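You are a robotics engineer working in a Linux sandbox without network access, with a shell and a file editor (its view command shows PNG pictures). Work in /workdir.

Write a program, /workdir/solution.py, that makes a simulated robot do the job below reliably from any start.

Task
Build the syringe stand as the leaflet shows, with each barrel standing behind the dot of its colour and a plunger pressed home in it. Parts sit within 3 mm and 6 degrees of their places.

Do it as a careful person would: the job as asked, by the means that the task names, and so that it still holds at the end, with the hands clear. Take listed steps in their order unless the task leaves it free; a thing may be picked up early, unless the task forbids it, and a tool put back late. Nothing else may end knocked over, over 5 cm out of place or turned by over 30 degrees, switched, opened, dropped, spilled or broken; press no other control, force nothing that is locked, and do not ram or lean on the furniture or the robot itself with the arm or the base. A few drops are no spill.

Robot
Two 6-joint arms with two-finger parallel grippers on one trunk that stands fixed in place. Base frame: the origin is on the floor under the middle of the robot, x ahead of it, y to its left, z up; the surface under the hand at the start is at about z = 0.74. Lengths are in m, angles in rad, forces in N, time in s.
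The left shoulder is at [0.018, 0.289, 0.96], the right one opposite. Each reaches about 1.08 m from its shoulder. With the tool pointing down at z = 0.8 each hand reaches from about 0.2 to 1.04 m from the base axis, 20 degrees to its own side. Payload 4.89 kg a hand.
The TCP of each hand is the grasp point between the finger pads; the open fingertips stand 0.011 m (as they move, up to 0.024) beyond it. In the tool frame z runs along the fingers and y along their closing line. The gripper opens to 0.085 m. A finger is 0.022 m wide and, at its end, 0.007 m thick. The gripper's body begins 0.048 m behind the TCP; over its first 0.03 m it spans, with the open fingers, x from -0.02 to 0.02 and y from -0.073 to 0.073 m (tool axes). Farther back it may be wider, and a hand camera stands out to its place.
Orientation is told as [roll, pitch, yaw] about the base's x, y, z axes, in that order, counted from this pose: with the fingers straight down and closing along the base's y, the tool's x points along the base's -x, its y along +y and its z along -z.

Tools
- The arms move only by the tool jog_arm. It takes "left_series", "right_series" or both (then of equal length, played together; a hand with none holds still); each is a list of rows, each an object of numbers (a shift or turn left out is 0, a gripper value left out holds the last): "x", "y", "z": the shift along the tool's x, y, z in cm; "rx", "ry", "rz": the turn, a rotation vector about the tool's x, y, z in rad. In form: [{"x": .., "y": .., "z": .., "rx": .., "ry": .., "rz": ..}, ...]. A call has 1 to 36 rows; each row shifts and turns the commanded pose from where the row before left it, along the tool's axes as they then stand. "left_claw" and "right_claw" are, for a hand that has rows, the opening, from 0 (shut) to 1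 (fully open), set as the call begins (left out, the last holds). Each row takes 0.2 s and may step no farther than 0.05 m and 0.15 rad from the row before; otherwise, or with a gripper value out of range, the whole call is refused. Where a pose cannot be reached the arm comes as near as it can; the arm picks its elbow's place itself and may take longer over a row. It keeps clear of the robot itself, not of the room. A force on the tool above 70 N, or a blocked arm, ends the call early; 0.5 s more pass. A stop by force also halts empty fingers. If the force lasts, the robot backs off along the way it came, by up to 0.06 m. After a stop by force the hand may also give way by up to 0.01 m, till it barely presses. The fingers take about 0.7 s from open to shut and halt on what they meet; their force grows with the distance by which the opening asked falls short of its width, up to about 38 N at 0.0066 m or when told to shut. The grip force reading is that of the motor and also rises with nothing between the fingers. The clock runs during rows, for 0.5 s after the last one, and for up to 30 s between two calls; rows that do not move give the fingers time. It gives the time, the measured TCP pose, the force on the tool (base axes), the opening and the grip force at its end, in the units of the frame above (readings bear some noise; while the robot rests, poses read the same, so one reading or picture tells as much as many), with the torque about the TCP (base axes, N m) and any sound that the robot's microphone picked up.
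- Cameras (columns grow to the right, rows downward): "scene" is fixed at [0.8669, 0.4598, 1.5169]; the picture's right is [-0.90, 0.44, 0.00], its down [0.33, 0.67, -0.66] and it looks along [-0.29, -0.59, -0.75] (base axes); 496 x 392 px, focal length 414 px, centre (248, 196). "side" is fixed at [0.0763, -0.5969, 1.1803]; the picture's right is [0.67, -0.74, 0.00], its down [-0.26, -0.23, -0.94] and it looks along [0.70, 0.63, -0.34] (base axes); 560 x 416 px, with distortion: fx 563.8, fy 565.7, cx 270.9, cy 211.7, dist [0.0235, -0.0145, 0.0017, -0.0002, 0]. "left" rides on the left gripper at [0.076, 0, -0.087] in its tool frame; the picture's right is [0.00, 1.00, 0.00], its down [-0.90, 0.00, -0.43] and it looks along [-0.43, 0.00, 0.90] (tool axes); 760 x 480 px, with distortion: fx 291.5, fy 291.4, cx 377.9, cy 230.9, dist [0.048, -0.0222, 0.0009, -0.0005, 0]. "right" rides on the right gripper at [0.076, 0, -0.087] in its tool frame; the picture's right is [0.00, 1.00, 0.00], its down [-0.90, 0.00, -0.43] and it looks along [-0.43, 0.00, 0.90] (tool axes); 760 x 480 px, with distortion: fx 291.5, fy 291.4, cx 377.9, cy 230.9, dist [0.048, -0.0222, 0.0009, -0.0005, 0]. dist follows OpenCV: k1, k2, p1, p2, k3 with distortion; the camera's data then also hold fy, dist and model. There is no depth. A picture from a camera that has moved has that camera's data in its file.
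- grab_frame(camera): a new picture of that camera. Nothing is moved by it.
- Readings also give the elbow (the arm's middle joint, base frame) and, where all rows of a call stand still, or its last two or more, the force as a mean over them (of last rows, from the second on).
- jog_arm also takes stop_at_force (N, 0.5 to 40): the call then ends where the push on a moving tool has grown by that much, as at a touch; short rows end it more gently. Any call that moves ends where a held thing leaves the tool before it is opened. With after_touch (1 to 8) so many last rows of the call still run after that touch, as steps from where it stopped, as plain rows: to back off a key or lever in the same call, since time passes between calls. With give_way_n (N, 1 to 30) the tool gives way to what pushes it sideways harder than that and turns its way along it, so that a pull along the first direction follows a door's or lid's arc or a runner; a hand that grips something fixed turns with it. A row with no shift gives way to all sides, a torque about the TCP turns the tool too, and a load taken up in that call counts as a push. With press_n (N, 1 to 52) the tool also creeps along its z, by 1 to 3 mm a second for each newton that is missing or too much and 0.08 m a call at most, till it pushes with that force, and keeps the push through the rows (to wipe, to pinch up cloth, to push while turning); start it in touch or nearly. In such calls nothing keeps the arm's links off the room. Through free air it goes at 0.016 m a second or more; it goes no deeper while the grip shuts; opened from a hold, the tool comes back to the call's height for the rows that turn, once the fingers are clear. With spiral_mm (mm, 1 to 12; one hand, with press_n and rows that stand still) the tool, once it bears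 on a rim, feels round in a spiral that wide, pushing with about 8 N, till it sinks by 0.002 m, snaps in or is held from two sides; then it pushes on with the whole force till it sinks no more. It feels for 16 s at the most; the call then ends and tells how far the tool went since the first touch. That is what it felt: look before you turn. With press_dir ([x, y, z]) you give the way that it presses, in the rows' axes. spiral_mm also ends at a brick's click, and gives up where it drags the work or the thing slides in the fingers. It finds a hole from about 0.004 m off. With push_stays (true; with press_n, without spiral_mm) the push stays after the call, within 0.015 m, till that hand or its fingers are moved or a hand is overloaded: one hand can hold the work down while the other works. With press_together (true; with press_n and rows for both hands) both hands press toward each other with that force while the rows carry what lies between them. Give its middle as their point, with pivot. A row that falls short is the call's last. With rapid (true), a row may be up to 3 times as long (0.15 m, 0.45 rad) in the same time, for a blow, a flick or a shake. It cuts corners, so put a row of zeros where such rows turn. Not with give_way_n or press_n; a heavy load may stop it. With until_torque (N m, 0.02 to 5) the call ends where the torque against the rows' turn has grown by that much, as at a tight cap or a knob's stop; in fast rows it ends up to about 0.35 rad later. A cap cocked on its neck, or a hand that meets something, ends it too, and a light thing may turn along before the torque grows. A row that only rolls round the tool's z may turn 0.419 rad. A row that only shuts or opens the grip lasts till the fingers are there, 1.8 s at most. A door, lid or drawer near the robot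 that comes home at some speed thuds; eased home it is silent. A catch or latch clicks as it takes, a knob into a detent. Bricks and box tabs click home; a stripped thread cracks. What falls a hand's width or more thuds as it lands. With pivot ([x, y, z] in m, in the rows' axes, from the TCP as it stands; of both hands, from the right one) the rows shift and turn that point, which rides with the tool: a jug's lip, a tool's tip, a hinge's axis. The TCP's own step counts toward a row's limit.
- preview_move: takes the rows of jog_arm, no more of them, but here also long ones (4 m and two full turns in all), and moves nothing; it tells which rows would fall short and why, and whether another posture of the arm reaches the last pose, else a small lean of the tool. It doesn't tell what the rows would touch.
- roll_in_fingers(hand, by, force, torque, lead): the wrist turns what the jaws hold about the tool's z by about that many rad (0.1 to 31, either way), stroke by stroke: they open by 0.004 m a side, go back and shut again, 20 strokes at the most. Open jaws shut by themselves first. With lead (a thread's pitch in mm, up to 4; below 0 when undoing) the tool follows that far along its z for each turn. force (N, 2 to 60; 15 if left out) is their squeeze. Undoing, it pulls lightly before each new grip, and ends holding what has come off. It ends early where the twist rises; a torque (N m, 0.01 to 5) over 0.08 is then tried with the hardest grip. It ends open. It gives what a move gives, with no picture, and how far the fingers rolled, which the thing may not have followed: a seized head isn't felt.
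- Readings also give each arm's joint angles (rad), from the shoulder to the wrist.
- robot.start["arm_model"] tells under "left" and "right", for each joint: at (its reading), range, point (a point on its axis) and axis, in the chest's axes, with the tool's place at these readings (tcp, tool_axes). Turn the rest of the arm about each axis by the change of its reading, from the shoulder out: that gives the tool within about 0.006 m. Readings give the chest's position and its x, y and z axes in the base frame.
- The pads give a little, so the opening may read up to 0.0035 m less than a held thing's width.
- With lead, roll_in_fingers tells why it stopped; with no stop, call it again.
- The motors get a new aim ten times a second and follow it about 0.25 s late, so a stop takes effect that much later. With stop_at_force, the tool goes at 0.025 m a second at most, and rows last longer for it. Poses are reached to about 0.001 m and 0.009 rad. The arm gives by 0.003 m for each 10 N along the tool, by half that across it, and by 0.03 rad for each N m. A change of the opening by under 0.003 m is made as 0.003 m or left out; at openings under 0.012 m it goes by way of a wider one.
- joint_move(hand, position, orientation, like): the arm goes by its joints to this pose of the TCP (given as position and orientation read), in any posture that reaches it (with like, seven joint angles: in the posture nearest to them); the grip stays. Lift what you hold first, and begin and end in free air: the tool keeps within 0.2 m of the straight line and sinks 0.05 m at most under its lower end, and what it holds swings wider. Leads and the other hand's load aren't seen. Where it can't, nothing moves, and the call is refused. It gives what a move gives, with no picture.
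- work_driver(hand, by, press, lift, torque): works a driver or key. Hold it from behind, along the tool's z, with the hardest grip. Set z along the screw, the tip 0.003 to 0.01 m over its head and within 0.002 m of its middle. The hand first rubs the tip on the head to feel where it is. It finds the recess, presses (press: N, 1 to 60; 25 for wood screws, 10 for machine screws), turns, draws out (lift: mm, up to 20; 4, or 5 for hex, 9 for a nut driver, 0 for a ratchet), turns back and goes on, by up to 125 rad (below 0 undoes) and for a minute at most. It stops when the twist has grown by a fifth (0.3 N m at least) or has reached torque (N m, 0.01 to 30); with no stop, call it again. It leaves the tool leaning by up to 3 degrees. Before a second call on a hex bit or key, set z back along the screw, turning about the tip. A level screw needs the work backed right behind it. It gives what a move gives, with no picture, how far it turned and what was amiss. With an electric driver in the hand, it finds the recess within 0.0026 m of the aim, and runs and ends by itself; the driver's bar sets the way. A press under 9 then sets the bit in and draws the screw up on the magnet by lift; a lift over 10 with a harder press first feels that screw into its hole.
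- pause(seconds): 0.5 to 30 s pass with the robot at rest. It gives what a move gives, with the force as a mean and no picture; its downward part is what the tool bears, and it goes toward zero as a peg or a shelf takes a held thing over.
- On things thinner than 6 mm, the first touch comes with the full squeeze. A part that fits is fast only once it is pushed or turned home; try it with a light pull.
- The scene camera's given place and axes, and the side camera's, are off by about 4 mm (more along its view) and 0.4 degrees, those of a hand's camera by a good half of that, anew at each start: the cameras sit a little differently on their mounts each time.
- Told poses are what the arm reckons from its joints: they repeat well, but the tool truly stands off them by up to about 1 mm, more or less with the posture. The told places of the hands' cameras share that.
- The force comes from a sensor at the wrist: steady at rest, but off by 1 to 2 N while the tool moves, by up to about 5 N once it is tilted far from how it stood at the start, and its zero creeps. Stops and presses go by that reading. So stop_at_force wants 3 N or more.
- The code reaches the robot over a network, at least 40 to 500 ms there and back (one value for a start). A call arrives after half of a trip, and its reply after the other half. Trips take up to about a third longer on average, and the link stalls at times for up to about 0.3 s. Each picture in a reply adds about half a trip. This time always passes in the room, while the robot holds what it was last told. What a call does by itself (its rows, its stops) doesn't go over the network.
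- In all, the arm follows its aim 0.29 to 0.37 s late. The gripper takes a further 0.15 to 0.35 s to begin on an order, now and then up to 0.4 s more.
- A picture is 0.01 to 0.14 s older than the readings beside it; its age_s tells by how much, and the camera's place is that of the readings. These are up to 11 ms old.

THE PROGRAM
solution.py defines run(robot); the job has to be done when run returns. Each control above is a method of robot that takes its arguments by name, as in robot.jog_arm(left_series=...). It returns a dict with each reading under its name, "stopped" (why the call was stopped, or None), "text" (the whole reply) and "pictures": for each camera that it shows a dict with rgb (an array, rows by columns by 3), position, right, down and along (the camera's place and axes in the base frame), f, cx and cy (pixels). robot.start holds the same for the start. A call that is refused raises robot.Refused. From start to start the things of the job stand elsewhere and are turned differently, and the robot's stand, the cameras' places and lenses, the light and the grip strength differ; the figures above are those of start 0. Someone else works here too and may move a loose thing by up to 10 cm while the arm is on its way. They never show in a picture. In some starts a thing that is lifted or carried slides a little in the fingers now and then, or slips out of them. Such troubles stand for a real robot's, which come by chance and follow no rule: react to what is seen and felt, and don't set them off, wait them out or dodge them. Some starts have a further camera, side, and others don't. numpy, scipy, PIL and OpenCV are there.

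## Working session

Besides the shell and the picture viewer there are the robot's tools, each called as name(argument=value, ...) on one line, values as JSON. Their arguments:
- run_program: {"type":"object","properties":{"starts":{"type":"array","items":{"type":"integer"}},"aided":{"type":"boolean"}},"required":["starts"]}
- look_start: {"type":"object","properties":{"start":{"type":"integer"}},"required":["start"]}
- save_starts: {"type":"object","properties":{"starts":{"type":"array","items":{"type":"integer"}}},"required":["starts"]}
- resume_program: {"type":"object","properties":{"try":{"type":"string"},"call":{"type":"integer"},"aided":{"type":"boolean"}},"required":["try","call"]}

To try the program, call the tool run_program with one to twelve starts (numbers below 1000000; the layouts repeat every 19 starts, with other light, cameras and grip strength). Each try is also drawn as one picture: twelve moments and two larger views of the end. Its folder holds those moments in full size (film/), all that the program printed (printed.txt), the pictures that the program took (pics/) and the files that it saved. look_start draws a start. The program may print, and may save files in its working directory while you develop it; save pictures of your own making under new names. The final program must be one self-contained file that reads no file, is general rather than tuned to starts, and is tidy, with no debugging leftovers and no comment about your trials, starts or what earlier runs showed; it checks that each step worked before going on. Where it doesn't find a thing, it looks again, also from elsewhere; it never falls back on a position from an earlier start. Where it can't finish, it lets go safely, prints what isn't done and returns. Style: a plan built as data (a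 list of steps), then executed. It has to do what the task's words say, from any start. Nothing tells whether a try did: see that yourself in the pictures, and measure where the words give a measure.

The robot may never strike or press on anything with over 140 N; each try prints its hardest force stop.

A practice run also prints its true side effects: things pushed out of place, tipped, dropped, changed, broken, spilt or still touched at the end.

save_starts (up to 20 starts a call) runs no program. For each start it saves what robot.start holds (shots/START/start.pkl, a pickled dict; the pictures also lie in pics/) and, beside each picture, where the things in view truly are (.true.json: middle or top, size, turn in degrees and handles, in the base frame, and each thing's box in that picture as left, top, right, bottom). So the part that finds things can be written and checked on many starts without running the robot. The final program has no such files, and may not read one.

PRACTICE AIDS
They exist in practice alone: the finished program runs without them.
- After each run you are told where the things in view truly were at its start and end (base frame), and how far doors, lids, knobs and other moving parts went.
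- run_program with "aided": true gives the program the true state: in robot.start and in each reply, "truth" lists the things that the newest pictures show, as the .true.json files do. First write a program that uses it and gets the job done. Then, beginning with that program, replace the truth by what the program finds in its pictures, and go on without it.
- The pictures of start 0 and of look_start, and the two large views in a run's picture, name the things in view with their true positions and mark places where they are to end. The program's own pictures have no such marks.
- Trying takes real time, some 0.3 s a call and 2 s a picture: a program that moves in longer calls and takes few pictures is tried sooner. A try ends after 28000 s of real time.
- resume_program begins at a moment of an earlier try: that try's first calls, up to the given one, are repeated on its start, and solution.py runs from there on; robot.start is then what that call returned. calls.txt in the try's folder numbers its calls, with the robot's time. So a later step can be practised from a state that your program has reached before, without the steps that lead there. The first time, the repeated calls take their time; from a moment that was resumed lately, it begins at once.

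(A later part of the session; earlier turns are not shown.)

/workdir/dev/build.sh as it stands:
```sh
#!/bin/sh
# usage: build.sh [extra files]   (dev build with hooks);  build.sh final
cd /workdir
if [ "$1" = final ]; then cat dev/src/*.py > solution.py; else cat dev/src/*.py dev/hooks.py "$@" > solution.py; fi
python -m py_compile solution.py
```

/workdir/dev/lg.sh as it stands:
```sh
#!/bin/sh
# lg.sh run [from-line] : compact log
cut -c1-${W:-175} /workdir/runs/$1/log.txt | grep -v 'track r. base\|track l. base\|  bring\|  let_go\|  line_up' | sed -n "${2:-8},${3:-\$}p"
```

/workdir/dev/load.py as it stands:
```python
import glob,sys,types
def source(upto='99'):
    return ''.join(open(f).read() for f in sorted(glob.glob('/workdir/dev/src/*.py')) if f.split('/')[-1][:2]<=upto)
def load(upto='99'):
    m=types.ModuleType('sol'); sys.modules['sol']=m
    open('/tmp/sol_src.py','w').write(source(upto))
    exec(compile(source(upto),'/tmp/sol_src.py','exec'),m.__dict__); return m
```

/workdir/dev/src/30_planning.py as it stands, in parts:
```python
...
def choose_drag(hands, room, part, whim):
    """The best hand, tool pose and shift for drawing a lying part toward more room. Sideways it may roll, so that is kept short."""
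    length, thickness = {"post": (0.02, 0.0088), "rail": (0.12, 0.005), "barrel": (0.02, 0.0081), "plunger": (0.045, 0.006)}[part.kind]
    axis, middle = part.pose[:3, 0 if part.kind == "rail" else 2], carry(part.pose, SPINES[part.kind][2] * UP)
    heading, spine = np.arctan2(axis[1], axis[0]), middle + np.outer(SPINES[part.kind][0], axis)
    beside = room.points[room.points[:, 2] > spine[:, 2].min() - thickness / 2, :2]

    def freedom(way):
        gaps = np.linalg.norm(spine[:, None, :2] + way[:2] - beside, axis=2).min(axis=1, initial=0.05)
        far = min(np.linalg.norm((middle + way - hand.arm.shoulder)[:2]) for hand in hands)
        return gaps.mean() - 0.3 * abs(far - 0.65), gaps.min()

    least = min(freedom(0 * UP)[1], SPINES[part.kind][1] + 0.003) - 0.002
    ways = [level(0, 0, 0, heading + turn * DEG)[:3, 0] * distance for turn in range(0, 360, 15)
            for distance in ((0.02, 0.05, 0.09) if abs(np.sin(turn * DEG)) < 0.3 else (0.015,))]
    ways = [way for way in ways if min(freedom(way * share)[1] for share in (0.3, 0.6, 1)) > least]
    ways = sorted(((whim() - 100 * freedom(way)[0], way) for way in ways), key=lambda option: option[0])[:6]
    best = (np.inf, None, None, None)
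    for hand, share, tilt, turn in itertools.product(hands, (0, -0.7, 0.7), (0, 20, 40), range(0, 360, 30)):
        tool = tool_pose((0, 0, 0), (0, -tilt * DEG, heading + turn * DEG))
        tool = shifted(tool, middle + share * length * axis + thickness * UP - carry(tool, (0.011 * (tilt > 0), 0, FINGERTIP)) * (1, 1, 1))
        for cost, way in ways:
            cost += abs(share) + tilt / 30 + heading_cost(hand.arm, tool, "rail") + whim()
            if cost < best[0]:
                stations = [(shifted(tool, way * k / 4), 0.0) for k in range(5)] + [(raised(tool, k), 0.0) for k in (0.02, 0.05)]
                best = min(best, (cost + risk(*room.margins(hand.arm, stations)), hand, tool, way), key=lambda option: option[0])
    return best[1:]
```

```bash
cd /workdir && sed -i 's/ - carry(tool, (0.011 \* (tilt > 0), 0, FINGERTIP)) \* (1, 1, 1))/ - carry(tool, (0.011 * (tilt > 0), 0, FINGERTIP)))/' dev/src/30_planning.py && sed -n 222,236p dev/src/80_job.py && dev/build.sh && time python dev/t_plan.py 0 12 2>&1 | tail -30
```

```text
        step.part.stands.append(self.settled(step, tool @ step.part.place))
        self.stand_off(hand, tool, np.r_[self.seat(step)[:2, 3], TABLE + SLAB])
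        self.watch(hand, tool, self.seat(step))
        views = self.first_views(hand)
        if self.mate(step):
            self.track(views, self.mate(step))
        self.measure_load(hand, views)

    def line_up(self, hand, step):
        """Holds the part upright just over its place, as both cameras see it."""
        for attempt in range(4):
            hover = raised(self.seated_tool(hand, step), ENTRY[step.part.kind] + HOVER)
            if attempt and apart(hover, hand.pose) < 0.003 and turn_between(hover, hand.pose) < 0.6 * (1 + attempt) * DEG:
                return
            watching_from = hand.other.aim
0 32s 299 r0.0 t30 9>12 w-102/39|l0.0 t30 -18>-18 w108/39|l0.0 t15 -85>-78 w138/39|l0.0 t45 27>-78 w93/39|r0.0 t45 69>-33 w-72/39|l0.0 t40 27>12 w93/39|r0.0 t40 24>12 w-102/39|sqr21 t-0|sql21 t-0|sql21 t-0|sqr21 t-0|r0.0 t50 9>12 w-87/39|r0.0 t50 9>12 w-87/43|l0.0 t45 -3>-18 w108/39|l0.0 t45 -3>-18 w108/42|sqr21 t-0|sql21 t-0|sql21 t-0|sqr21 t-0
12 30s 307 r0.0 t30 -2>6 w-81/39|l0.0 t30 -7>-9 w84/39|l0.0 t30 -62>-84 w114/39|l0.0 t50 38>-39 w84/39|r0.0 t50 80>-1 w-74/39|l0.0 t40 -7>6 w69/39|r0.0 t40 -2>6 w-81/39|sqr17 t70|sql21 t45|sqr17 t70|sql21 t45|r0.0 t50 13>6 w-81/39|r0.0 t50 -2>6 w-81/43|l0.0 t50 -7>-9 w84/39|l0.0 t50 -7>-9 w84/42|sqr17 t70|sql21 t45|sqr17 t70|sqr17 t70
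real	1m1.678s
user	1m1.623s
sys	0m0.059s
```

run_program(starts=[4,8,11,12,13,14], aided=true)

```text
start 4: the program ran to its end; ended at 822 s after 319 calls; force stops 0; side effects: none; picture: runs/021_start4/film.png
truly, at the start (base frame, m): syringe stand base middle [0.836, 0.006, 0.758], turned -69.0 degrees; stand post middle [0.761, 0.269, 0.797], turned -91.0 degrees; stand post middle [0.813, -0.277, 0.797], turned -76.0 degrees; stand rail middle [0.677, 0.007, 0.757], turned -96.0 degrees; syringe barrel middle [0.871, -0.288, 0.805], turned 14.0 degrees; syringe barrel middle [0.866, 0.292, 0.805], turned -91.0 degrees; syringe barrel middle [0.907, -0.227, 0.805], turned -76.0 degrees; syringe barrel middle [0.815, 0.243, 0.805], turned -1.0 degrees; syringe plunger middle [0.92, -0.276, 0.794], turned -76.0 degrees; syringe plunger middle [0.865, 0.242, 0.794], turned -91.0 degrees; syringe plunger middle [0.859, -0.24, 0.794], turned -76.0 degrees; syringe plunger middle [0.816, 0.293, 0.794], turned -91.0 degrees; drying block middle [0.863, -0.264, 0.758], turned -76.0 degrees; rail rest middle [0.677, 0.007, 0.746], turned -96.0 degrees
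truly, at the end (base frame, m): syringe stand base middle [0.836, 0.006, 0.758], turned -69.0 degrees; stand post middle [0.74, 0.114, 0.749], turned 19.0 degrees; stand post middle [0.885, -0.095, 0.797], turned -84.0 degrees; stand rail middle [0.676, 0.007, 0.757], turned -96.0 degrees; syringe barrel middle [0.871, -0.288, 0.805], turned 14.0 degrees; syringe barrel middle [0.865, 0.292, 0.805], turned -91.0 degrees; syringe barrel middle [0.907, -0.227, 0.805], turned -76.0 degrees; syringe barrel middle [0.815, 0.243, 0.805], turned -1.0 degrees; syringe plunger middle [0.92, -0.276, 0.794], turned -76.0 degrees; syringe plunger middle [0.865, 0.242, 0.794], turned -91.0 degrees; syringe plunger middle [0.859, -0.24, 0.794], turned -76.0 degrees; syringe plunger middle [0.816, 0.293, 0.794], turned -91.0 degrees; drying block middle [0.813, 0.268, 0.758], turned -91.0 degrees; rail rest middle [0.676, 0.007, 0.746], turned -96.0 degrees; syringe leaflet middle [1.075, -0.04, 0.873], turned -92.0 degrees; drying block middle [0.863, -0.265, 0.758], turned -76.0 degrees
Setback while trying to build in the post: the post has slipped out.
Setback while trying to build in the post: the post is not where it was.
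Setback while trying to build in the post: the post is not where it was.
Setback while trying to build in the post: the fingers met something on their way to the post.
Setback while trying to build in the post: the post is not where it was.
Setback while trying to build in the post: the post is not where it was.
Setback while trying to build in the post: the post is not where it was.
Setback while trying to build in the post: the post is not where it was.
CRASH build in the post RuntimeError('too many setbacks')
VERDICT False po80.8 po0.5 ra181.8 ba169.1/68 ba213.1/68 ba221.6/-7 ba176.1/-7 pl177.5 pl215.8 pl231.0 pl189.0

start 8: the program ran to its end; ended at 955 s after 378 calls; force stops 0; side effects: none; picture: runs/021_start8/film.png
truly, at the start (base frame, m): syringe stand base middle [0.658, 0.07, 0.758], turned -81.0 degrees; stand post middle [0.621, 0.293, 0.797], turned -98.0 degrees; stand post middle [0.551, -0.238, 0.797], turned -66.0 degrees; stand rail middle [0.53, 0.061, 0.757], turned -83.0 degrees; syringe barrel middle [0.611, -0.239, 0.805], turned 24.0 degrees; syringe barrel middle [0.728, 0.303, 0.805], turned -98.0 degrees; syringe barrel middle [0.636, -0.173, 0.805], turned -66.0 degrees; syringe barrel middle [0.671, 0.26, 0.805], turned -8.0 degrees; syringe plunger middle [0.656, -0.218, 0.794], turned -66.0 degrees; syringe plunger middle [0.721, 0.253, 0.794], turned -98.0 degrees; syringe plunger middle [0.59, -0.193, 0.794], turned -66.0 degrees; syringe plunger middle [0.678, 0.31, 0.794], turned -98.0 degrees; drying block middle [0.673, 0.285, 0.758], turned -98.0 degrees; drying block middle [0.599, -0.217, 0.758], turned -66.0 degrees; rail rest middle [0.53, 0.061, 0.746], turned -83.0 degrees; kitchen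 roll middle [1.01, 0.57, 0.855], turned -90.0 degrees
truly, at the end (base frame, m): syringe stand base middle [0.658, 0.07, 0.758], turned -81.0 degrees; stand post middle [0.65, 0.182, 0.797], turned -95.0 degrees; stand post middle [0.685, -0.039, 0.797], turned -53.0 degrees; stand rail middle [0.668, 0.071, 0.823], turned -81.0 degrees; syringe barrel middle [0.657, 0.14, 0.805], turned 95.0 degrees; syringe barrel middle [0.664, 0.094, 0.805], turned -80.0 degrees; syringe barrel middle [0.671, 0.048, 0.805], turned -81.0 degrees; syringe barrel middle [0.679, 0.004, 0.805], turned -78.0 degrees; syringe plunger middle [0.679, 0.004, 0.83], turned -68.0 degrees; syringe plunger middle [0.657, 0.14, 0.83], turned -101.0 degrees; syringe plunger middle [0.671, 0.048, 0.83], turned -58.0 degrees; syringe plunger middle [0.664, 0.094, 0.83], turned -147.0 degrees; drying block middle [0.599, -0.218, 0.758], turned -65.0 degrees; drying block middle [0.673, 0.285, 0.758], turned -98.0 degrees
The stand is built.
VERDICT True po0.5 po0.5 ra0.6 ba0.6/-4 ba0.6/1 ba1.1/0 ba0.8/3 pl0.4 pl0.5 pl1.0 pl0.7

start 11: the program ran to its end; ended at 903 s after 364 calls; force stops 0; side effects: none; picture: runs/021_start11/film.png
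truly, at the start (base frame, m): syringe stand base middle [0.874, -0.035, 0.758], turned -89.0 degrees; stand post middle [0.784, 0.208, 0.797], turned -106.0 degrees; stand post middle [0.74, -0.257, 0.797], turned -112.0 degrees; stand rail middle [0.669, -0.004, 0.757], turned -75.0 degrees; syringe barrel middle [0.781, -0.3, 0.805], turned -22.0 degrees; syringe barrel middle [0.891, 0.205, 0.805], turned -106.0 degrees; syringe barrel middle [0.846, -0.273, 0.805], turned -112.0 degrees; syringe barrel middle [0.829, 0.17, 0.805], turned -16.0 degrees; syringe plunger middle [0.827, -0.319, 0.794], turned -112.0 degrees; syringe plunger middle [0.877, 0.156, 0.794], turned -106.0 degrees; syringe plunger middle [0.799, -0.254, 0.794], turned -112.0 degrees; syringe plunger middle [0.842, 0.218, 0.794], turned -106.0 degrees; drying block middle [0.788, -0.277, 0.758], turned -112.0 degrees; drying block middle [0.834, 0.194, 0.758], turned -106.0 degrees; rail rest middle [0.669, -0.004, 0.746], turned -75.0 degrees
truly, at the end (base frame, m): syringe stand base middle [0.874, -0.035, 0.758], turned -89.0 degrees; stand post middle [0.881, 0.078, 0.797], turned -89.0 degrees; stand post middle [0.887, -0.146, 0.797], turned -121.0 degrees; stand rail middle [0.884, -0.034, 0.823], turned -89.0 degrees; syringe barrel middle [0.882, 0.035, 0.805], turned -89.0 degrees; syringe barrel middle [0.883, -0.011, 0.805], turned -87.0 degrees; syringe barrel middle [0.884, -0.057, 0.805], turned -90.0 degrees; syringe barrel middle [0.886, -0.103, 0.805], turned -89.0 degrees; syringe plunger middle [0.886, -0.103, 0.83], turned -112.0 degrees; syringe plunger middle [0.882, 0.035, 0.83], turned -104.0 degrees; syringe plunger middle [0.884, -0.057, 0.83], turned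 -115.0 degrees; syringe plunger middle [0.883, -0.011, 0.83], turned -115.0 degrees
The stand is built.
VERDICT True po1.4 po1.3 ra0.8 ba1.3/0 ba1.1/2 ba1.0/-1 ba1.2/0 pl1.2 pl1.1 pl0.9 pl1.2

start 12: the program ran to its end; ended at 1369 s after 570 calls; force stops 0; side effects: none; picture: runs/021_start12/film.png
truly, at the start (base frame, m): syringe stand base middle [0.921, 0.019, 0.758], turned -84.0 degrees; stand post middle [0.822, 0.278, 0.797], turned -97.0 degrees; stand post middle [0.819, -0.25, 0.797], turned -92.0 degrees; stand rail middle [0.767, -0.037, 0.757], turned -62.0 degrees; syringe barrel middle [0.872, -0.276, 0.805], turned -2.0 degrees; syringe barrel middle [0.928, 0.29, 0.805], turned -97.0 degrees; syringe barrel middle [0.923, -0.228, 0.805], turned -92.0 degrees; syringe barrel middle [0.872, 0.246, 0.805], turned -7.0 degrees; syringe plunger middle [0.922, -0.278, 0.794], turned -92.0 degrees; syringe plunger middle [0.922, 0.24, 0.794], turned -97.0 degrees; syringe plunger middle [0.873, -0.226, 0.794], turned -92.0 degrees; syringe plunger middle [0.879, 0.296, 0.794], turned -97.0 degrees; drying block middle [0.874, 0.271, 0.758], turned -97.0 degrees; drying block middle [0.871, -0.251, 0.758], turned -92.0 degrees; rail rest middle [0.767, -0.037, 0.746], turned -62.0 degrees
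truly, at the end (base frame, m): syringe stand base middle [0.921, 0.019, 0.758], turned -84.0 degrees; stand post middle [0.919, 0.131, 0.797], turned -99.0 degrees; stand post middle [0.942, -0.091, 0.797], turned -84.0 degrees; stand rail middle [0.93, 0.02, 0.823], turned -84.0 degrees; syringe barrel middle [0.923, 0.088, 0.805], turned -82.0 degrees; syringe barrel middle [0.928, 0.043, 0.805], turned -83.0 degrees; syringe barrel middle [0.933, -0.003, 0.805], turned -85.0 degrees; syringe barrel middle [0.938, -0.049, 0.805], turned -86.0 degrees; syringe plunger middle [0.938, -0.049, 0.83], turned -68.0 degrees; syringe plunger middle [0.923, 0.088, 0.83], turned -109.0 degrees; syringe plunger middle [0.933, -0.003, 0.83], turned -110.0 degrees; syringe plunger middle [0.928, 0.043, 0.83], turned -93.0 degrees
Setback while trying to square the blue barrel: the flange of the blue barrel is still askew.
Setback while trying to press the plunger: the plunger did not snap home.
Setback while trying to press the plunger: the plunger did not snap home.
Setback while trying to press the plunger: the plunger did not snap home.
Setback while trying to press the plunger: the plunger did not snap home.
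Setback while trying to press the plunger: the plunger did not snap home.
Setback while trying to square the yellow barrel: the flange of the yellow barrel is still askew.
The stand is built.
VERDICT True po0.6 po0.8 ra0.9 ba1.1/2 ba0.7/1 ba0.6/-1 ba0.7/-2 pl1.0 pl0.6 pl0.5 pl0.5

start 13: the program ran to its end; ended at 896 s after 378 calls; force stops 0; side effects: none; picture: runs/021_start13/film.png
truly, at the start (base frame, m): syringe stand base middle [0.906, 0.068, 0.758], turned -64.0 degrees; stand post middle [0.805, 0.33, 0.797], turned -119.0 degrees; stand post middle [0.818, -0.157, 0.797], turned -91.0 degrees; stand rail middle [0.716, 0.047, 0.757], turned -98.0 degrees; syringe barrel middle [0.871, -0.183, 0.805], turned -1.0 degrees; syringe barrel middle [0.908, 0.301, 0.805], turned -119.0 degrees; syringe barrel middle [0.922, -0.133, 0.805], turned -91.0 degrees; syringe barrel middle [0.84, 0.282, 0.805], turned -29.0 degrees; syringe plunger middle [0.921, -0.183, 0.794], turned -91.0 degrees; syringe plunger middle [0.884, 0.257, 0.794], turned -119.0 degrees; syringe plunger middle [0.872, -0.133, 0.794], turned -91.0 degrees; syringe plunger middle [0.865, 0.325, 0.794], turned -119.0 degrees; drying block middle [0.851, 0.304, 0.758], turned -119.0 degrees; rail rest middle [0.716, 0.047, 0.746], turned -98.0 degrees
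truly, at the end (base frame, m): syringe stand base middle [0.906, 0.068, 0.758], turned -64.0 degrees; stand post middle [0.865, 0.172, 0.797], turned -140.0 degrees; stand post middle [0.964, -0.029, 0.797], turned -64.0 degrees; stand rail middle [0.915, 0.072, 0.823], turned -64.0 degrees; syringe barrel middle [0.884, 0.134, 0.805], turned -65.0 degrees; syringe barrel middle [0.904, 0.093, 0.805], turned -62.0 degrees; syringe barrel middle [0.925, 0.052, 0.805], turned -63.0 degrees; syringe barrel middle [0.945, 0.01, 0.805], turned -66.0 degrees; syringe plunger middle [0.945, 0.01, 0.83], turned -94.0 degrees; syringe plunger middle [0.884, 0.134, 0.83], turned -125.0 degrees; syringe plunger middle [0.925, 0.052, 0.83], turned -91.0 degrees; syringe plunger middle [0.904, 0.093, 0.83], turned -137.0 degrees
The stand is built.
VERDICT True po1.4 po0.8 ra0.4 ba1.0/-1 ba1.0/2 ba0.6/1 ba0.7/-2 pl0.9 pl0.9 pl0.4 pl0.5

start 14: the program ran to its end; ended at 1042 s after 394 calls; force stops 0; side effects: none; picture: runs/021_start14/film.png
truly, at the start (base frame, m): syringe stand base middle [0.788, 0.1, 0.758], turned -93.0 degrees; stand post middle [0.637, 0.366, 0.797], turned -94.0 degrees; stand post middle [0.707, -0.122, 0.797], turned -91.0 degrees; stand rail middle [0.636, 0.09, 0.757], turned -113.0 degrees; syringe barrel middle [0.76, -0.148, 0.805], turned -1.0 degrees; syringe barrel middle [0.742, 0.384, 0.805], turned -94.0 degrees; syringe barrel middle [0.811, -0.099, 0.805], turned -91.0 degrees; syringe barrel middle [0.689, 0.338, 0.805], turned -4.0 degrees; syringe plunger middle [0.81, -0.149, 0.794], turned -91.0 degrees; syringe plunger middle [0.739, 0.334, 0.794], turned -94.0 degrees; syringe plunger middle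 [0.761, -0.098, 0.794], turned -91.0 degrees; syringe plunger middle [0.692, 0.388, 0.794], turned -94.0 degrees; drying block middle [0.688, 0.363, 0.758], turned -94.0 degrees; drying block middle [0.759, -0.123, 0.758], turned -91.0 degrees; rail rest middle [0.636, 0.09, 0.746], turned -113.0 degrees; syringe leaflet middle [1.017, 0.192, 0.873], turned -96.0 degrees
truly, at the end (base frame, m): syringe stand base middle [0.788, 0.1, 0.758], turned -93.0 degrees; stand post middle [0.804, 0.211, 0.797], turned -93.0 degrees; stand post middle [0.792, -0.012, 0.797], turned -64.0 degrees; stand rail middle [0.798, 0.099, 0.823], turned 87.0 degrees; syringe barrel middle [0.801, 0.168, 0.805], turned 87.0 degrees; syringe barrel middle [0.799, 0.123, 0.805], turned -93.0 degrees; syringe barrel middle [0.797, 0.077, 0.805], turned -94.0 degrees; syringe barrel middle [0.795, 0.031, 0.805], turned -94.0 degrees; syringe plunger middle [0.795, 0.031, 0.83], turned -103.0 degrees; syringe plunger middle [0.801, 0.168, 0.83], turned -75.0 degrees; syringe plunger middle [0.797, 0.077, 0.83], turned -80.0 degrees; syringe plunger middle [0.799, 0.123, 0.83], turned -102.0 degrees; drying block middle [0.688, 0.363, 0.758], turned -94.0 degrees
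The stand is built.
VERDICT True po0.4 po0.5 ra0.5 ba0.9/0 ba0.8/0 ba0.7/-1 ba0.9/-1 pl0.8 pl0.6 pl0.6 pl0.8
```

```bash
cd /workdir && dev/lg.sh 021_start4 | head -120
```

```text
  98.0  31 == build in the post 0.112
  98.0  31   fetch right 0.810 -0.280 0.808 r0 t30 h14 ahead 10.0
 107.9  34     track r block q 0.94 c 0.93 err   0.7  -1.4  -0.1 dyaw 0.3  
 114.7  37     track r block q 0.94 c 0.89 err   0.5  -1.7  -0.1 dyaw 0.3  
 114.7  37     track rr post q 0.98 c 0.89 err   0.0  -1.4  -0.3 rel   0.2  -1.0  -0.3 lean 0.3/0  
 120.4  39   fetched op 0.0179
 131.3  42     watch 0.838 0.083 1.083 r0 t40 h-75
 131.3  44     track l base q 1.00 c 0.92 err  -0.1  -0.5   0.1 dyaw -0.2  
 131.3  44     track r base q 0.99 c 0.97 err   0.2  -0.5   0.1 dyaw -0.4  
 131.3  44     load 15 q [0.74 0.88 0.74 0.88 0.66 0.78 0.67 0.78] moved 0.7 0.3 err  -0.1  -1.2  -0.6 rel  -0.3  -0.7  -0.7 lean 0.2/0 op 0.0179 mid -1.1
 140.6  48     load 15 q [0.76 0.81 0.76 0.81 0.74 0.81 0.75 0.8 ] moved 0.4 0.2 err   0.6  -0.7  -0.2 rel   0.5  -0.5  -0.4 lean 0.1/0 op 0.0179 mid -1.1
 143.6  51     load 15 q [0.83 0.73 0.8  0.73 0.82 0.73 0.53 0.76] moved 0.6 0.1 err   0.2  -1.1  -0.7 rel  -0.0  -0.7  -0.7 lean 0.2/0 op 0.0179 mid -1.2
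 146.6  54     load 6 q [0.92 0.82 0.89 0.82] moved 0.3 0.1 err   0.6  -0.9   0.0 rel   0.5  -0.5  -0.1 lean 0.3/0 op 0.0179 mid -1.1
 149.3  57     load 15 q [0.8  0.73 0.82 0.74 0.8  0.74 0.6  0.8 ] moved 0.3 0.1 err  -0.4  -1.6  -0.7 rel  -0.4  -1.3  -0.7 lean 0.2/0 op 0.0179 mid -1.3
 153.6  58       * 10 (right hand): F  [-2.6, 0.5, 0.0] [0.8794, -0.0951, 0.8094]
 153.6  60     load 15 q [0.86 0.53 0.89 0.6  0.81 0.55 0.83 0.55] moved 1.0 0.1 err  -0.2  -1.5  -1.2 rel  -0.3  -1.2  -1.3 lean 0.1/0 op 0.0179 mid -1.2
 153.6  60   insert True 0.878 -0.095 0.809 r-0 t30 h6 height -1.0
 159.6  64     track rl post q 0.97 c 0.72 err  -0.1  -0.5  -0.3 rel  -0.2  -0.2  -0.3 lean 0.5/0  
 159.6  64 == build in the post -0.112
 159.6  64   fetch left 0.758 0.268 0.809 r-0 t30 h-1 ahead 10.0
 173.1  68     track l block q 0.95 c 0.93 err   0.2  -0.8  -0.1 dyaw 0.4  
 179.9  71     track l block q 0.94 c 0.73 err   0.2  -0.6  -0.1 dyaw 0.4  
 179.9  71     track ll post q 0.95 c 0.90 err   0.1  -1.1  -0.3 rel  -0.0  -0.8  -0.4 lean 0.3/0  
 185.9  73   fetched op 0.0179
 190.2  75       * 10 (left hand): the held thing left the tool; the commanded pose is now the measured one thud [0.7, -1.0, 0.1] [0.7549, 0.1214, 0.9518]
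 190.2  75 !!!! travel the post has slipped out fits [0.73 0.95 0.9 ]
 190.2  75   recover
 196.4  77   take_stock
 209.9  85     track lrlr base q 0.97 c 0.96 err   1.2  -0.2  -0.8 dyaw -0.4  
 209.9  85     track lrlr block q 0.93 c 0.95 err   2.3  -0.9  -1.2 dyaw 0.5  
 209.9  85     track lrlr block q 0.90 c 0.94 err   1.9  -0.5  -0.9 dyaw 0.3  
 209.9  85     track lrlr leaflet q 0.77 c 0.96   
 209.9  85     line [0.729 0.115 0.761] [-0.29 -0.8   0.53] 0.53
 223.1  90     line [0.734 0.111 0.757] [-0.42  0.78  0.46] 0.79
 223.1  90     line [ 0.9   -0.658  0.746] [-0.99  0.13  0.1 ] 0.43
 241.1  96     line [ 0.932 -0.655  0.747] [ 0.98 -0.14 -0.15] 0.51
 241.1  96     line [ 0.936 -0.658  0.747] [ 1.   -0.04  0.01] 0.42
 250.8 100     line [ 0.953 -0.654  0.748] [-0.98  0.13  0.16] 0.52
 250.8 100     line [ 0.868 -0.648  0.755] [-0.81  0.41  0.41] 0.42
 260.4 104     line [ 0.907 -0.65   0.752] [-0.96  0.19  0.22] 0.50
 260.4 104   sought post err  -0.3   0.4   1.1 rel  -1.5   0.6   1.9 lean 64.2/90 [0.74  0.114 0.75 ] [0.44 0.45 0.48 0.44 0.43 0.44]
 260.4 104 == build in the post -0.112
 260.4 104   fetch left 0.746 0.124 0.771 r28 t-0 h129 ahead 21.5
 276.2 108     track l post q 0.83 c 0.48 err   0.4  -1.3   0.9 rel  -0.8  -1.1   1.7 lean 64.2/90  
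 284.1 111     track l post q 0.46 c 0.00 err   0.4  -1.3   0.9 rel  -0.8  -1.1   1.7 lean 64.2/90  MISSING
 284.1 111 !!!! track the post is not where it was fits [0.48 0.46 0.  ]
 284.1 111   recover
 294.0 114   take_stock
 307.4 122     track lrlr base q 0.97 c 0.96 err   1.3  -0.4  -1.0 dyaw -0.3  
 307.4 122     track lrlr block q 0.93 c 0.96 err   2.4  -1.0  -1.1 dyaw 0.5  
 307.4 122     track lrlr block q 0.91 c 0.94 err   2.0  -0.5  -1.2 dyaw 0.3  
 307.4 122     track lrlr leaflet q 0.64 c 0.97   
 307.4 122     line [0.732 0.119 0.754] [-0.18 -0.9   0.41] 0.53
 320.1 127     line [0.734 0.113 0.756] [-0.37  0.81  0.46] 0.78
 320.1 127     line [ 0.904 -0.658  0.747] [ 0.98 -0.18 -0.13] 0.43
 335.4 132     line [ 0.93  -0.654  0.748] [-0.96  0.19  0.2 ] 0.51
 335.4 132     line [ 1.058 -0.655  0.752] [ 0.88 -0.33 -0.34] 0.42
 345.0 136     line [ 1.03  -0.662  0.749] [ 0.94 -0.28 -0.21] 0.51
 345.0 136     line [ 0.94  -0.659  0.748] [-1.    0.03  0.01] 0.42
 354.7 140     line [ 0.959 -0.651  0.754] [-0.87  0.27  0.41] 0.53
 354.7 140   sought post err   0.0  -1.9   6.1 rel  -1.3  -1.5   7.1 lean 66.9/90 [0.74  0.112 0.755] [0.4  0.41 0.55 0.43 0.47 0.5 ]
 354.7 140 == build in the post -0.112
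 354.7 140   fetch left 0.746 0.123 0.776 r29 t-3 h128 ahead 21.5
 370.8 144     track l post q 0.64 c 0.59 err   2.9  -3.0   6.0 rel   1.6  -2.5   6.9 lean 66.9/90  
 378.5 147     track l post q 0.29 c 0.00 err   2.9  -3.0   6.0 rel   1.6  -2.5   6.9 lean 66.9/90  MISSING
 378.5 147 !!!! track the post is not where it was fits [0.59 0.29 0.  ]
 378.5 147   recover
 388.7 150   take_stock
 402.2 158     track lrlr base q 0.98 c 0.96 err   1.3  -0.4  -1.0 dyaw -0.3  
 402.2 158     track lrlr block q 0.94 c 0.96 err   2.5  -1.0  -1.3 dyaw 0.4  
 402.2 158     track lrlr block q 0.91 c 0.94 err   2.1  -0.4  -1.2 dyaw 0.3  
 402.2 158     track lrlr leaflet q 0.63 c 0.96   
 402.2 158     line [0.736 0.115 0.75 ] [ 0.04  0.98 -0.21] 0.48
 415.7 163     line [0.743 0.113 0.744] [ 0.28 -0.96 -0.02] 0.76
 415.7 163   sought post err   0.3  -0.5  -0.7 rel  -1.0  -0.1   0.2 lean 90.3/90 [0.74  0.113 0.748] [0.87 0.86 0.76 0.85 0.85 0.73]
 415.7 163 == build in the post -0.112
 415.7 163   fetch left 0.738 0.129 0.767 r11 t-29 h115 ahead 21.5
 426.1 166     track l post q 0.75 c 0.77 err  -0.2  -0.9  -0.8 rel  -1.5  -0.5   0.1 lean 89.7/90  
 434.5 169     track l post q 0.84 c 0.82 err  -0.1  -0.9  -1.0 rel  -1.4  -0.6  -0.0 lean 89.7/90  
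 438.2 170       * 12 (left hand): F  [-0.9, 0.8, 0.7] [0.7378, 0.1312, 0.7689]
 442.0 172 !!!! take_hold the fingers met something on their way to the post fits [0.77 0.84 0.82]
 442.0 172   recover
 454.4 175   take_stock
 467.8 183     track lrlr base q 0.98 c 0.97 err   1.4  -0.4  -1.1 dyaw -0.3  
 467.8 183     track lrlr block q 0.92 c 0.96 err   2.5  -1.0  -1.3 dyaw 0.5  
 467.8 183     track lrlr block q 0.90 c 0.95 err   2.0  -0.4  -1.4 dyaw 0.3  
 467.8 183     track lrlr leaflet q 0.65 c 0.96   
 467.8 183     line [0.731 0.117 0.758] [-0.33 -0.76  0.57] 0.58
 481.1 188     line [0.735 0.112 0.755] [-0.38  0.83  0.41] 0.79
 481.1 188     line [ 0.901 -0.658  0.747] [ 0.97 -0.19 -0.16] 0.43
 496.3 193     line [ 0.931 -0.655  0.748] [-0.97  0.18  0.17] 0.52
 496.3 193     line [ 0.939 -0.658  0.748] [-0.98  0.13  0.16] 0.42
 506.2 197     line [ 0.958 -0.651  0.756] [-0.83  0.27  0.49] 0.53
 506.2 197     line [ 0.868 -0.647  0.757] [ 0.85 -0.4  -0.34] 0.41
 515.8 201     line [ 0.907 -0.65   0.752] [ 0.96 -0.18 -0.21] 0.50
 515.8 201   sought post err   0.6  -0.4  -1.7 rel  -0.8  -0.0  -0.6 lean 115.2/90 [0.741 0.114 0.747] [0.46 0.47 0.44 0.48 0.47 0.48]
 515.8 201 == build in the post -0.112
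 515.8 201   fetch left 0.746 0.126 0.769 r29 t-5 h131 ahead 22.5
 531.7 205     track l post q 0.90 c 0.50 err  -0.5  -1.4  -1.5 rel  -2.0  -1.0  -0.5 lean 64.8/90  
 539.9 208     track l post q 0.41 c 0.00 err  -0.5  -1.4  -1.5 rel  -2.0  -1.0  -0.5 lean 64.8/90  MISSING
 539.9 208 !!!! track the post is not where it was fits [0.5  0.41 0.  ]
 539.9 208   recover
 551.8 212   take_stock
 565.4 220     track lrlr base q 0.98 c 0.96 err   1.4  -0.4  -1.0 dyaw -0.4  
 565.4 220     track lrlr block q 0.94 c 0.96 err   2.3  -1.0  -1.3 dyaw 0.5  
 565.4 220     track lrlr block q 0.91 c 0.94 err   1.9  -0.5  -1.2 dyaw 0.3  
 565.4 220     track lrlr leaflet q 0.66 c 0.97   
 565.4 220     line [0.731 0.115 0.758] [-0.27 -0.81  0.52] 0.55
 578.1 225     line [0.735 0.111 0.755] [-0.39  0.8   0.46] 0.78
 578.1 225     line [ 0.899 -0.658  0.746] [ 0.99 -0.14 -0.09] 0.43
 594.9 231     line [ 0.937 -0.655  0.748] [ 0.99 -0.1  -0.1 ] 0.52
 594.9 231     line [ 0.936 -0.658  0.748] [-1.    0.05  0.  ] 0.41
 604.6 235     line [ 0.955 -0.655  0.747] [-0.98  0.14  0.15] 0.53
 604.6 235     line [ 1.055 -0.653  0.754] [-0.82  0.4   0.42] 0.41
 614.0 239     line [ 1.038 -0.667  0.744] [-0.99  0.12  0.05] 0.53
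 614.0 239   sought post err   1.1  -0.2  -1.7 rel  -0.3   0.2  -0.7 lean 111.7/90 [0.741 0.114 0.747] [0.42 0.47 0.45 0.4  0.38 0.51]
 614.0 239 == build in the post -0.112
 614.0 239   fetch left 0.744 0.128 0.768 r30 t-9 h141 ahead 22.5
 632.6 244     track l post q 0.41 c 0.00 err   1.1  -0.2  -1.7 rel  -0.3   0.2  -0.7 lean 68.3/90  MISSING
 632.6 244 !!!! track the post is not where it was fits [0.51 0.41 0.  ]
```

```bash
cd /workdir && dev/lg.sh 021_start12 | grep -n '==\|!!!!\|\* \|fetch ' | sed -n '40,200p' | cut -c1-190
```

```text
208: 900.1 365 == build in the plunger -0.069
209: 900.1 365   fetch left 0.914 0.240 0.827 r0 t50 h-7 ahead 12.0
223: 951.9 389 == press the plunger 0.023
226: 970.8 395       *  snap [1.0, -2.3, 8.9] [0.9307, -0.0059, 0.9069]
227: 972.4 396 == press the plunger 0.069
230: 986.1 403 !!!! press the plunger did not snap home fits [0.95 0.85 0.95]
237:1006.2 413 == press the plunger 0.069
240:1023.5 420 !!!! press the plunger did not snap home fits [0.94 0.85 0.95]
247:1046.0 430 == press the plunger -0.023
250:1062.4 436       *  snap [0.0, -0.9, 11.3] [0.9236, 0.0442, 0.9051]
251:1063.9 437 == press the plunger -0.069
254:1077.7 444 !!!! press the plunger did not snap home fits [0.92 0.86 0.93]
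261:1099.9 454 == press the plunger -0.069
264:1116.9 461 !!!! press the plunger did not snap home fits [0.87 0.85 0.93]
271:1139.3 471 == press the plunger 0.069
274:1156.7 478 !!!! press the plunger did not snap home fits [0.88 0.85 0.95]
281:1179.2 488 == press the plunger 0.069
284:1195.0 494       *  snap [1.8, -2.5, 12.5] [0.9373, -0.0512, 0.9075]
285:1196.6 495 == press the plunger -0.069
288:1215.9 502       *  snap [0.8, -0.7, 13.1] [0.9204, 0.0905, 0.9062]
289:1217.5 503 == inspect the base 0.0
298:1227.6 508 == square the blue barrel 0.069
299:1227.6 508 == square the red barrel -0.069
300:1227.6 508   fetch left 0.924 0.094 0.872 r0 t31 h-90 ahead 12.0
305:1248.8 518 == square the red barrel -0.069
314:1260.3 523 == square the yellow barrel -0.023
315:1260.3 523   fetch left 0.910 0.041 0.850 r-2 t70 h3 ahead 20.0
320:1288.1 534 == square the yellow barrel -0.023
329:1298.4 539 !!!! square the flange of the yellow barrel is still askew fits [0.89 0.91 0.89]
336:1319.4 549 == square the yellow barrel -0.023
337:1319.4 549   fetch right 0.910 0.041 0.851 r-2 t70 h3 ahead 20.0
342:1346.4 560 == square the yellow barrel -0.023
351:1360.4 565 == square the green barrel 0.023
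```

```bash
cd /workdir && sed -n '223,290p' <(dev/lg.sh 021_start12) | cut -c1-170; cat dev/show.py; cat dev/data.py
```

```text
 951.9 389 == press the plunger 0.023
 962.1 392     track r base q 0.85 c 0.95 err  -0.0  -1.0   0.2 dyaw -0.2  
 962.1 392     bore True
 970.8 395       *  snap [1.0, -2.3, 8.9] [0.9307, -0.0059, 0.9069]
 972.4 396 == press the plunger 0.069
 975.0 398     track r base q 0.85 c 0.95 err  -0.0  -1.2   0.2 dyaw -0.2  
 975.0 398     bore True
 986.1 403 !!!! press the plunger did not snap home fits [0.95 0.85 0.95]
 986.1 403   recover
 993.3 405   take_stock
1006.2 413     track lrlr base q 0.79 c 0.78 err  -0.1  -0.9   0.1 dyaw -0.2  
1006.2 413     track lrlr block q 0.95 c 0.96 err   2.8 520.9   0.5 dyaw -5.2  
1006.2 413     track lrlr block q 0.97 c 0.91 err  -1.0  -0.5   1.0 dyaw 0.1  
1006.2 413     track lrlr leaflet q 0.67 c 0.94   
1006.2 413 == press the plunger 0.069
1012.3 415     track r base q 0.85 c 0.95 err   0.1  -1.1  -0.1 dyaw -0.2  
1012.3 415     bore True
1023.5 420 !!!! press the plunger did not snap home fits [0.94 0.85 0.95]
1023.5 420   recover
1033.0 422   take_stock
1046.0 430     track lrlr base q 0.80 c 0.78 err   0.2  -1.0   0.1 dyaw -0.1  
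1046.0 430     track lrlr block q 0.96 c 0.96 err   3.0 520.9   0.2 dyaw -5.2  
1046.0 430     track lrlr block q 0.96 c 0.92 err  -1.2  -0.7   1.0 dyaw 0.0  
1046.0 430     track lrlr leaflet q 0.63 c 0.93   
1046.0 430 == press the plunger -0.023
1052.3 432     track l base q 0.85 c 0.92 err   0.3  -1.2  -0.1 dyaw -0.1  
1052.3 432     bore True
1062.4 436       *  snap [0.0, -0.9, 11.3] [0.9236, 0.0442, 0.9051]
1063.9 437 == press the plunger -0.069
1066.6 439     track l base q 0.86 c 0.93 err   0.3  -1.2   0.0 dyaw -0.1  
1066.6 439     bore True
1077.7 444 !!!! press the plunger did not snap home fits [0.92 0.86 0.93]
1077.7 444   recover
1086.9 446   take_stock
1099.9 454     track lrlr base q 0.81 c 0.78 err   0.1  -1.0  -0.0 dyaw -0.3  
1099.9 454     track lrlr block q 0.97 c 0.96 err   3.0 520.9   0.1 dyaw -5.1  
1099.9 454     track lrlr block q 0.98 c 0.93 err  -0.6  -0.9   0.6 dyaw 0.1  
1099.9 454     track lrlr leaflet q 0.66 c 0.87   
1099.9 454 == press the plunger -0.069
1105.8 456     track l base q 0.85 c 0.93 err   0.1  -1.1  -0.0 dyaw -0.1  
1105.8 456     bore True
1116.9 461 !!!! press the plunger did not snap home fits [0.87 0.85 0.93]
1116.9 461   recover
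1126.2 463   take_stock
1139.3 471     track lrlr base q 0.80 c 0.78 err   0.3  -1.1  -0.1 dyaw -0.2  
1139.3 471     track lrlr block q 0.96 c 0.96   
1139.3 471     track lrlr block q 0.98 c 0.92   
1139.3 471     track lrlr leaflet q 0.67 c 0.88   
1139.3 471 == press the plunger 0.069
1145.4 473     track r base q 0.85 c 0.95 err   0.2  -1.1  -0.0 dyaw -0.2  
1145.4 473     bore True
1156.7 478 !!!! press the plunger did not snap home fits [0.88 0.85 0.95]
1156.7 478   recover
1166.2 480   take_stock
1179.2 488     track lrlr base q 0.81 c 0.78 err   0.4  -1.0   0.0 dyaw -0.2  
1179.2 488     track lrlr block q 0.96 c 0.96   
1179.2 488     track lrlr block q 0.98 c 0.94   
1179.2 488     track lrlr leaflet q 0.76 c 0.89   
1179.2 488 == press the plunger 0.069
1185.3 490     track r base q 0.85 c 0.95 err   0.1  -1.0  -0.0 dyaw -0.3  
1185.3 490     bore True
1195.0 494       *  snap [1.8, -2.5, 12.5] [0.9373, -0.0512, 0.9075]
1196.6 495 == press the plunger -0.069
1206.4 498     track l base q 0.84 c 0.89 err   0.4  -0.9   0.3 dyaw -0.1  
1206.4 498     bore True
1215.9 502       *  snap [0.8, -0.7, 13.1] [0.9204, 0.0905, 0.9062]
1217.5 503 == inspect the base 0.0
1227.6 508     track ll blue barrel q 0.91 c 0.77 err   0.4  -0.4  -0.3 rel   0.3   0.8  -0.3 dyaw 2.0 lean 0.7/0 skew 0.1 
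# show.py run:calls:kind[:z] ...   draws the model of the thing nearest the picture's middle (or all of that kind)
import sys; sys.path.insert(0,'/workdir/dev')
from data import *
ims=[]
for a in sys.argv[1:]:
    run,calls,kind,*z=a.split(':'); V,th=at(run,[int(c) for c in calls.split(',')])
    if len(V)==2 and V[0].hand.side!=V[1].hand.side and 'first' not in V[1].shot['tag']: V[1].correction=V[1].shot['anchor']
    g=[t for t in th if kind in t.name]
    for v in V:
        im=draw(v,g,th,int(z[0]) if z else 1,bool(z))
        if not z and kind in('base','block'):
            for t in g:
                P=carry(t.pose,patches(t.kind)); P=P[v.sees(P,[s for o in th if o is not t for s in o.solids])]; px=v.project(P)
                for (x,y),l in zip(px,v.likeness(t.tone,px)): cv2.circle(im,(int(x),int(y)),2,(255,255,255) if l>.5 else (0,0,255),-1)
                if len(px): print(v.shot['call'],t.name,np.round(np.median(look_up(v.tones,px),axis=0)-v.hand.table_tone,2))
        ims.append(im)
sheet(ims,W=1520)
import sys,pickle,numpy as np,cv2; sys.path.insert(0,'/workdir/dev')
from load import load; from truth import truth,start; from shots import shots
import os
S=load(os.environ.get('UPTO','59')); globals().update({k:v for k,v in S.__dict__.items() if not k.startswith('__')})
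class FakeHand:
    def __init__(s,st,side):
        s.side=side; s.pose=tool_pose(st[side+'_position'],st[side+'_orientation']); s.mount=inverse(s.pose)@camera_pose(st['pictures'][side]); s.mount_error=np.eye(4); s.arm_error=np.zeros(3); s.opening=.0853; s.load=None
def world(s):
    T=truth(s%19); th=[]
    g=lambda n:[t for t in T if t['name']==n]
    b=g('syringe stand base')[0]; base=Thing('base',level(*b['centre'][:2],TABLE,b['yaw']*DEG))
    b=g('stand rail')[0]; rail=Thing('rail',level(*b['centre'][:2],TABLE+.012,b['yaw']*DEG)); th=[base,rail,Thing('rest',raised(rail.pose,-.012))]
    for p in g('stand post'):
        yaw=p['yaw']*DEG; blk=Thing('block',level(*p['centre'][:2],TABLE,yaw)@frame((0,.052,0))); th.append(blk)
        cols=iter(('blue','yellow') if p['centre'][1]>0 else ('red','green'))
        for k,x,y,z,t in BLOCK_SLOTS: th.append(Thing(k,level(x,y,z,t),blk,next(cols) if k=='barrel' else ''))
    for b in g('syringe leaflet'): th.append(Thing('leaflet',level(*b['centre'][:2],TABLE,b['yaw']*DEG)@frame((0,-.0965,0))))
    return th
def start_views(s):
    st=start(s); H=[FakeHand(st,side) for side in('left','right')]; V=[View(st['pictures'][h.side],h,gripper_solids(h.pose,.0853)) for h in H]
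    for v in V: v.hand.table_tone=table_tone(v)
    return V
def run_views(run):
    s=int(run.split('start')[1]); st=start(s if s<39 else s%19); H={side:FakeHand(st,side) for side in('left','right')}; out=[]
    for sh in shots(run):
        h=H[sh['side']]; h.opening=sh['opening']; v=View(sh['pic'],h,sh.get('solids') or gripper_solids(sh['tool'],sh['opening'])); v.shot=sh; out.append(v)
        if not hasattr(h,'table_tone'): h.table_tone=table_tone(v)
    return out,H
def shot_things(v):
    th=[Thing(k,p,None,c) for k,c,p,h in v.shot['things']]
    for t,(k,c,p,h) in zip(th,v.shot['things']):
        if h=='hand': v.hand.pose=v.shot['tool']; t.put(p,v.hand)
    for t,(k,c,p,h) in zip(th,v.shot['things']):
        if h is not None and h!='hand': t.put(p,th[h])
    return th
def solids_of(things): return [s for t in things for s in placed_solids(t.kind,t.pose)]
def draw(v,group,scene,z=2,crop=True):
    im=cv2.resize(v.rgb.clip(0,255).astype(np.uint8),None,fx=z,fy=z,interpolation=cv2.INTER_CUBIC)
    off=np.arange(-2,2.1,.5); p,sl,ch,co=edge_samples(v,group,scene,off); f,c=nearest_edges(ch,co,off); px=v.project(p)
    for (x,y),ff,cc in zip(px,f,c):
        cv2.circle(im,(int(((x+.5)*z-.5)*16),int(((y+.5)*z-.5)*16)),12,(0,255,0) if abs(ff)<1 and cc>CLEAR_EDGE/2 else (255,255,0) if cc<=CLEAR_EDGE/2 else (255,0,0),-1,cv2.LINE_AA,4)
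    if crop and len(px):
        a=(px.min(0)-12).clip(0).astype(int)*z; b=(px.max(0)+12).astype(int)*z; im=im[a[1]:b[1],a[0]:b[0]]
    return im
def sheet(ims,name='a',W=1600):
    rows=[[]]
    for im in ims:
        if sum(i.shape[1] for i in rows[-1])+im.shape[1]>W and rows[-1]: rows.append([])
        rows[-1].append(im[:,:W])
    out=[]
    for r in rows:
        h=max(i.shape[0] for i in r); x=np.hstack([np.pad(i,((0,h-i.shape[0]),(0,0),(0,0))) for i in r]); out.append(np.pad(x,((0,0),(0,W-x.shape[1]),(0,0))))
    cv2.imwrite(f'/workdir/view/{name}.png',np.vstack(out)[...,::-1])
def LEVEL(mm,deg,z=.001): return np.array([mm/1e3,mm/1e3,z,0,0,deg*DEG])
def calibrated(run):
    V,H=run_views(run)
    for side in H:
        vs=[v for v in V if v.shot['tag']=='calib' and v.hand.side==side]; th=shot_things(vs[0]); b=th[0]; p0=b.pose
        q=fit(vs,[b],th,b.pose,LEVEL(3,1,.0007),calibrate=True); H[side].report=(q,np.round((b.pose-p0)[:3,3]*1e3,1),round((yaw_of(b.pose)-yaw_of(p0))/DEG,2))
    return V,H
def twist(P): return np.r_[P[:3,3]*1e3,Rotation.from_matrix(P[:3,:3]).as_rotvec()/DEG]

# ---- new format (runs >= 015)
def new_views(run):
    s=int(run.split('start')[1]); st=start(s%19); out=[]
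    for sh in shots(run):
        h=FakeHand(st,sh['side']); h.opening=sh['opening']; h.pose=sh['tool']; h.mount_error=sh['mount_error']; h.table_tone=sh['table_tone']
        v=View(sh['pic'],h,[Solid(p,hf,r) for p,hf,r in sh['solids']]); v.shot=sh; out.append(v)
    return out
def new_things(v,hands):
    th=[Thing(k,p,None,c) for k,c,p,h in v.shot['things']]
    for t,(k,c,p,h) in zip(th,v.shot['things']):
        if isinstance(h,str): t.put(p,hands[h])
    for t,(k,c,p,h) in zip(th,v.shot['things']):
        if isinstance(h,int): t.put(p,th[h])
    return th
def at(run,calls):
    V=[v for v in new_views_cached(run) if v.shot['call'] in calls]; H={v.hand.side:v.hand for v in V}
    for side in('left','right'):
        if side not in H: H[side]=FakeHand(start(0),side); H[side].pose=V[0].shot['other'][0]
    return V,new_things(V[-1],H)
import functools
@functools.lru_cache(2)
def _shots(run): return shots(run)
def new_views_cached(run,calls=None):
    class Lazy(list): pass
    s=int(run.split('start')[1]); st=start(s%19); out=[]
    for sh in _shots(run):
        if calls is not None and sh['call'] not in calls: continue
        h=FakeHand(st,sh['side']); h.opening=sh['opening']; h.pose=sh['tool']; h.mount=inverse(h.pose)@shifted(camera_pose(sh['pic']),sh.get('arm_error',np.zeros(3))); h.mount_error=sh['mount_error']; h.table_tone=sh['table_tone']; h.middle=0; h.arm_error=sh.get('arm_error',np.zeros(3))
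        v=View(sh['pic'],h,[Solid(p,hf,r) for p,hf,r in sh['solids']]); v.shot=sh; out.append(v)
    return out
def at(run,calls):
    V=new_views_cached(run,calls); H={v.hand.side:v.hand for v in V}
    for side in('left','right'):
        if side not in H: H[side]=FakeHand(start(0),side); H[side].pose=V[0].shot['other'][0]
    return V,new_things(V[-1],H)
```

```bash
cd /workdir && sed -n '388,404p' runs/021_start12/calls.txt | cut -c1-330; ls runs/021_start12 runs/021_start12/film
```

```text
388 952.0 s grab_frame
389 952.1 s grab_frame
390 958.1 s jog_arm
391 962.1 s jog_arm
392 962.2 s grab_frame
393 965.2 s jog_arm
394 966.8 s jog_arm
395 970.8 s jog_arm
396 972.4 s jog_arm
397 975.0 s jog_arm
398 975.1 s grab_frame
399 977.0 s jog_arm
400 979.0 s jog_arm
401 980.5 s jog_arm
402 984.5 s jog_arm
403 986.1 s jog_arm
404 987.6 s jog_arm
runs/021_start12:
calls.txt
film
film.png
log.txt
pics
printed.txt
shots.pkl
solution.py

runs/021_start12/film:
00_0s.png
01_72s.png
02_119s.png
03_157s.png
04_227s.png
05_339s.png
06_477s.png
07_659s.png
08_910s.png
09_1067s.png
10_1251s.png
11_1369s.png
```

```bash
cd /workdir && python dev/show.py 021_start4:88,90,108,111:post && echo ok
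```

```text
ok
```

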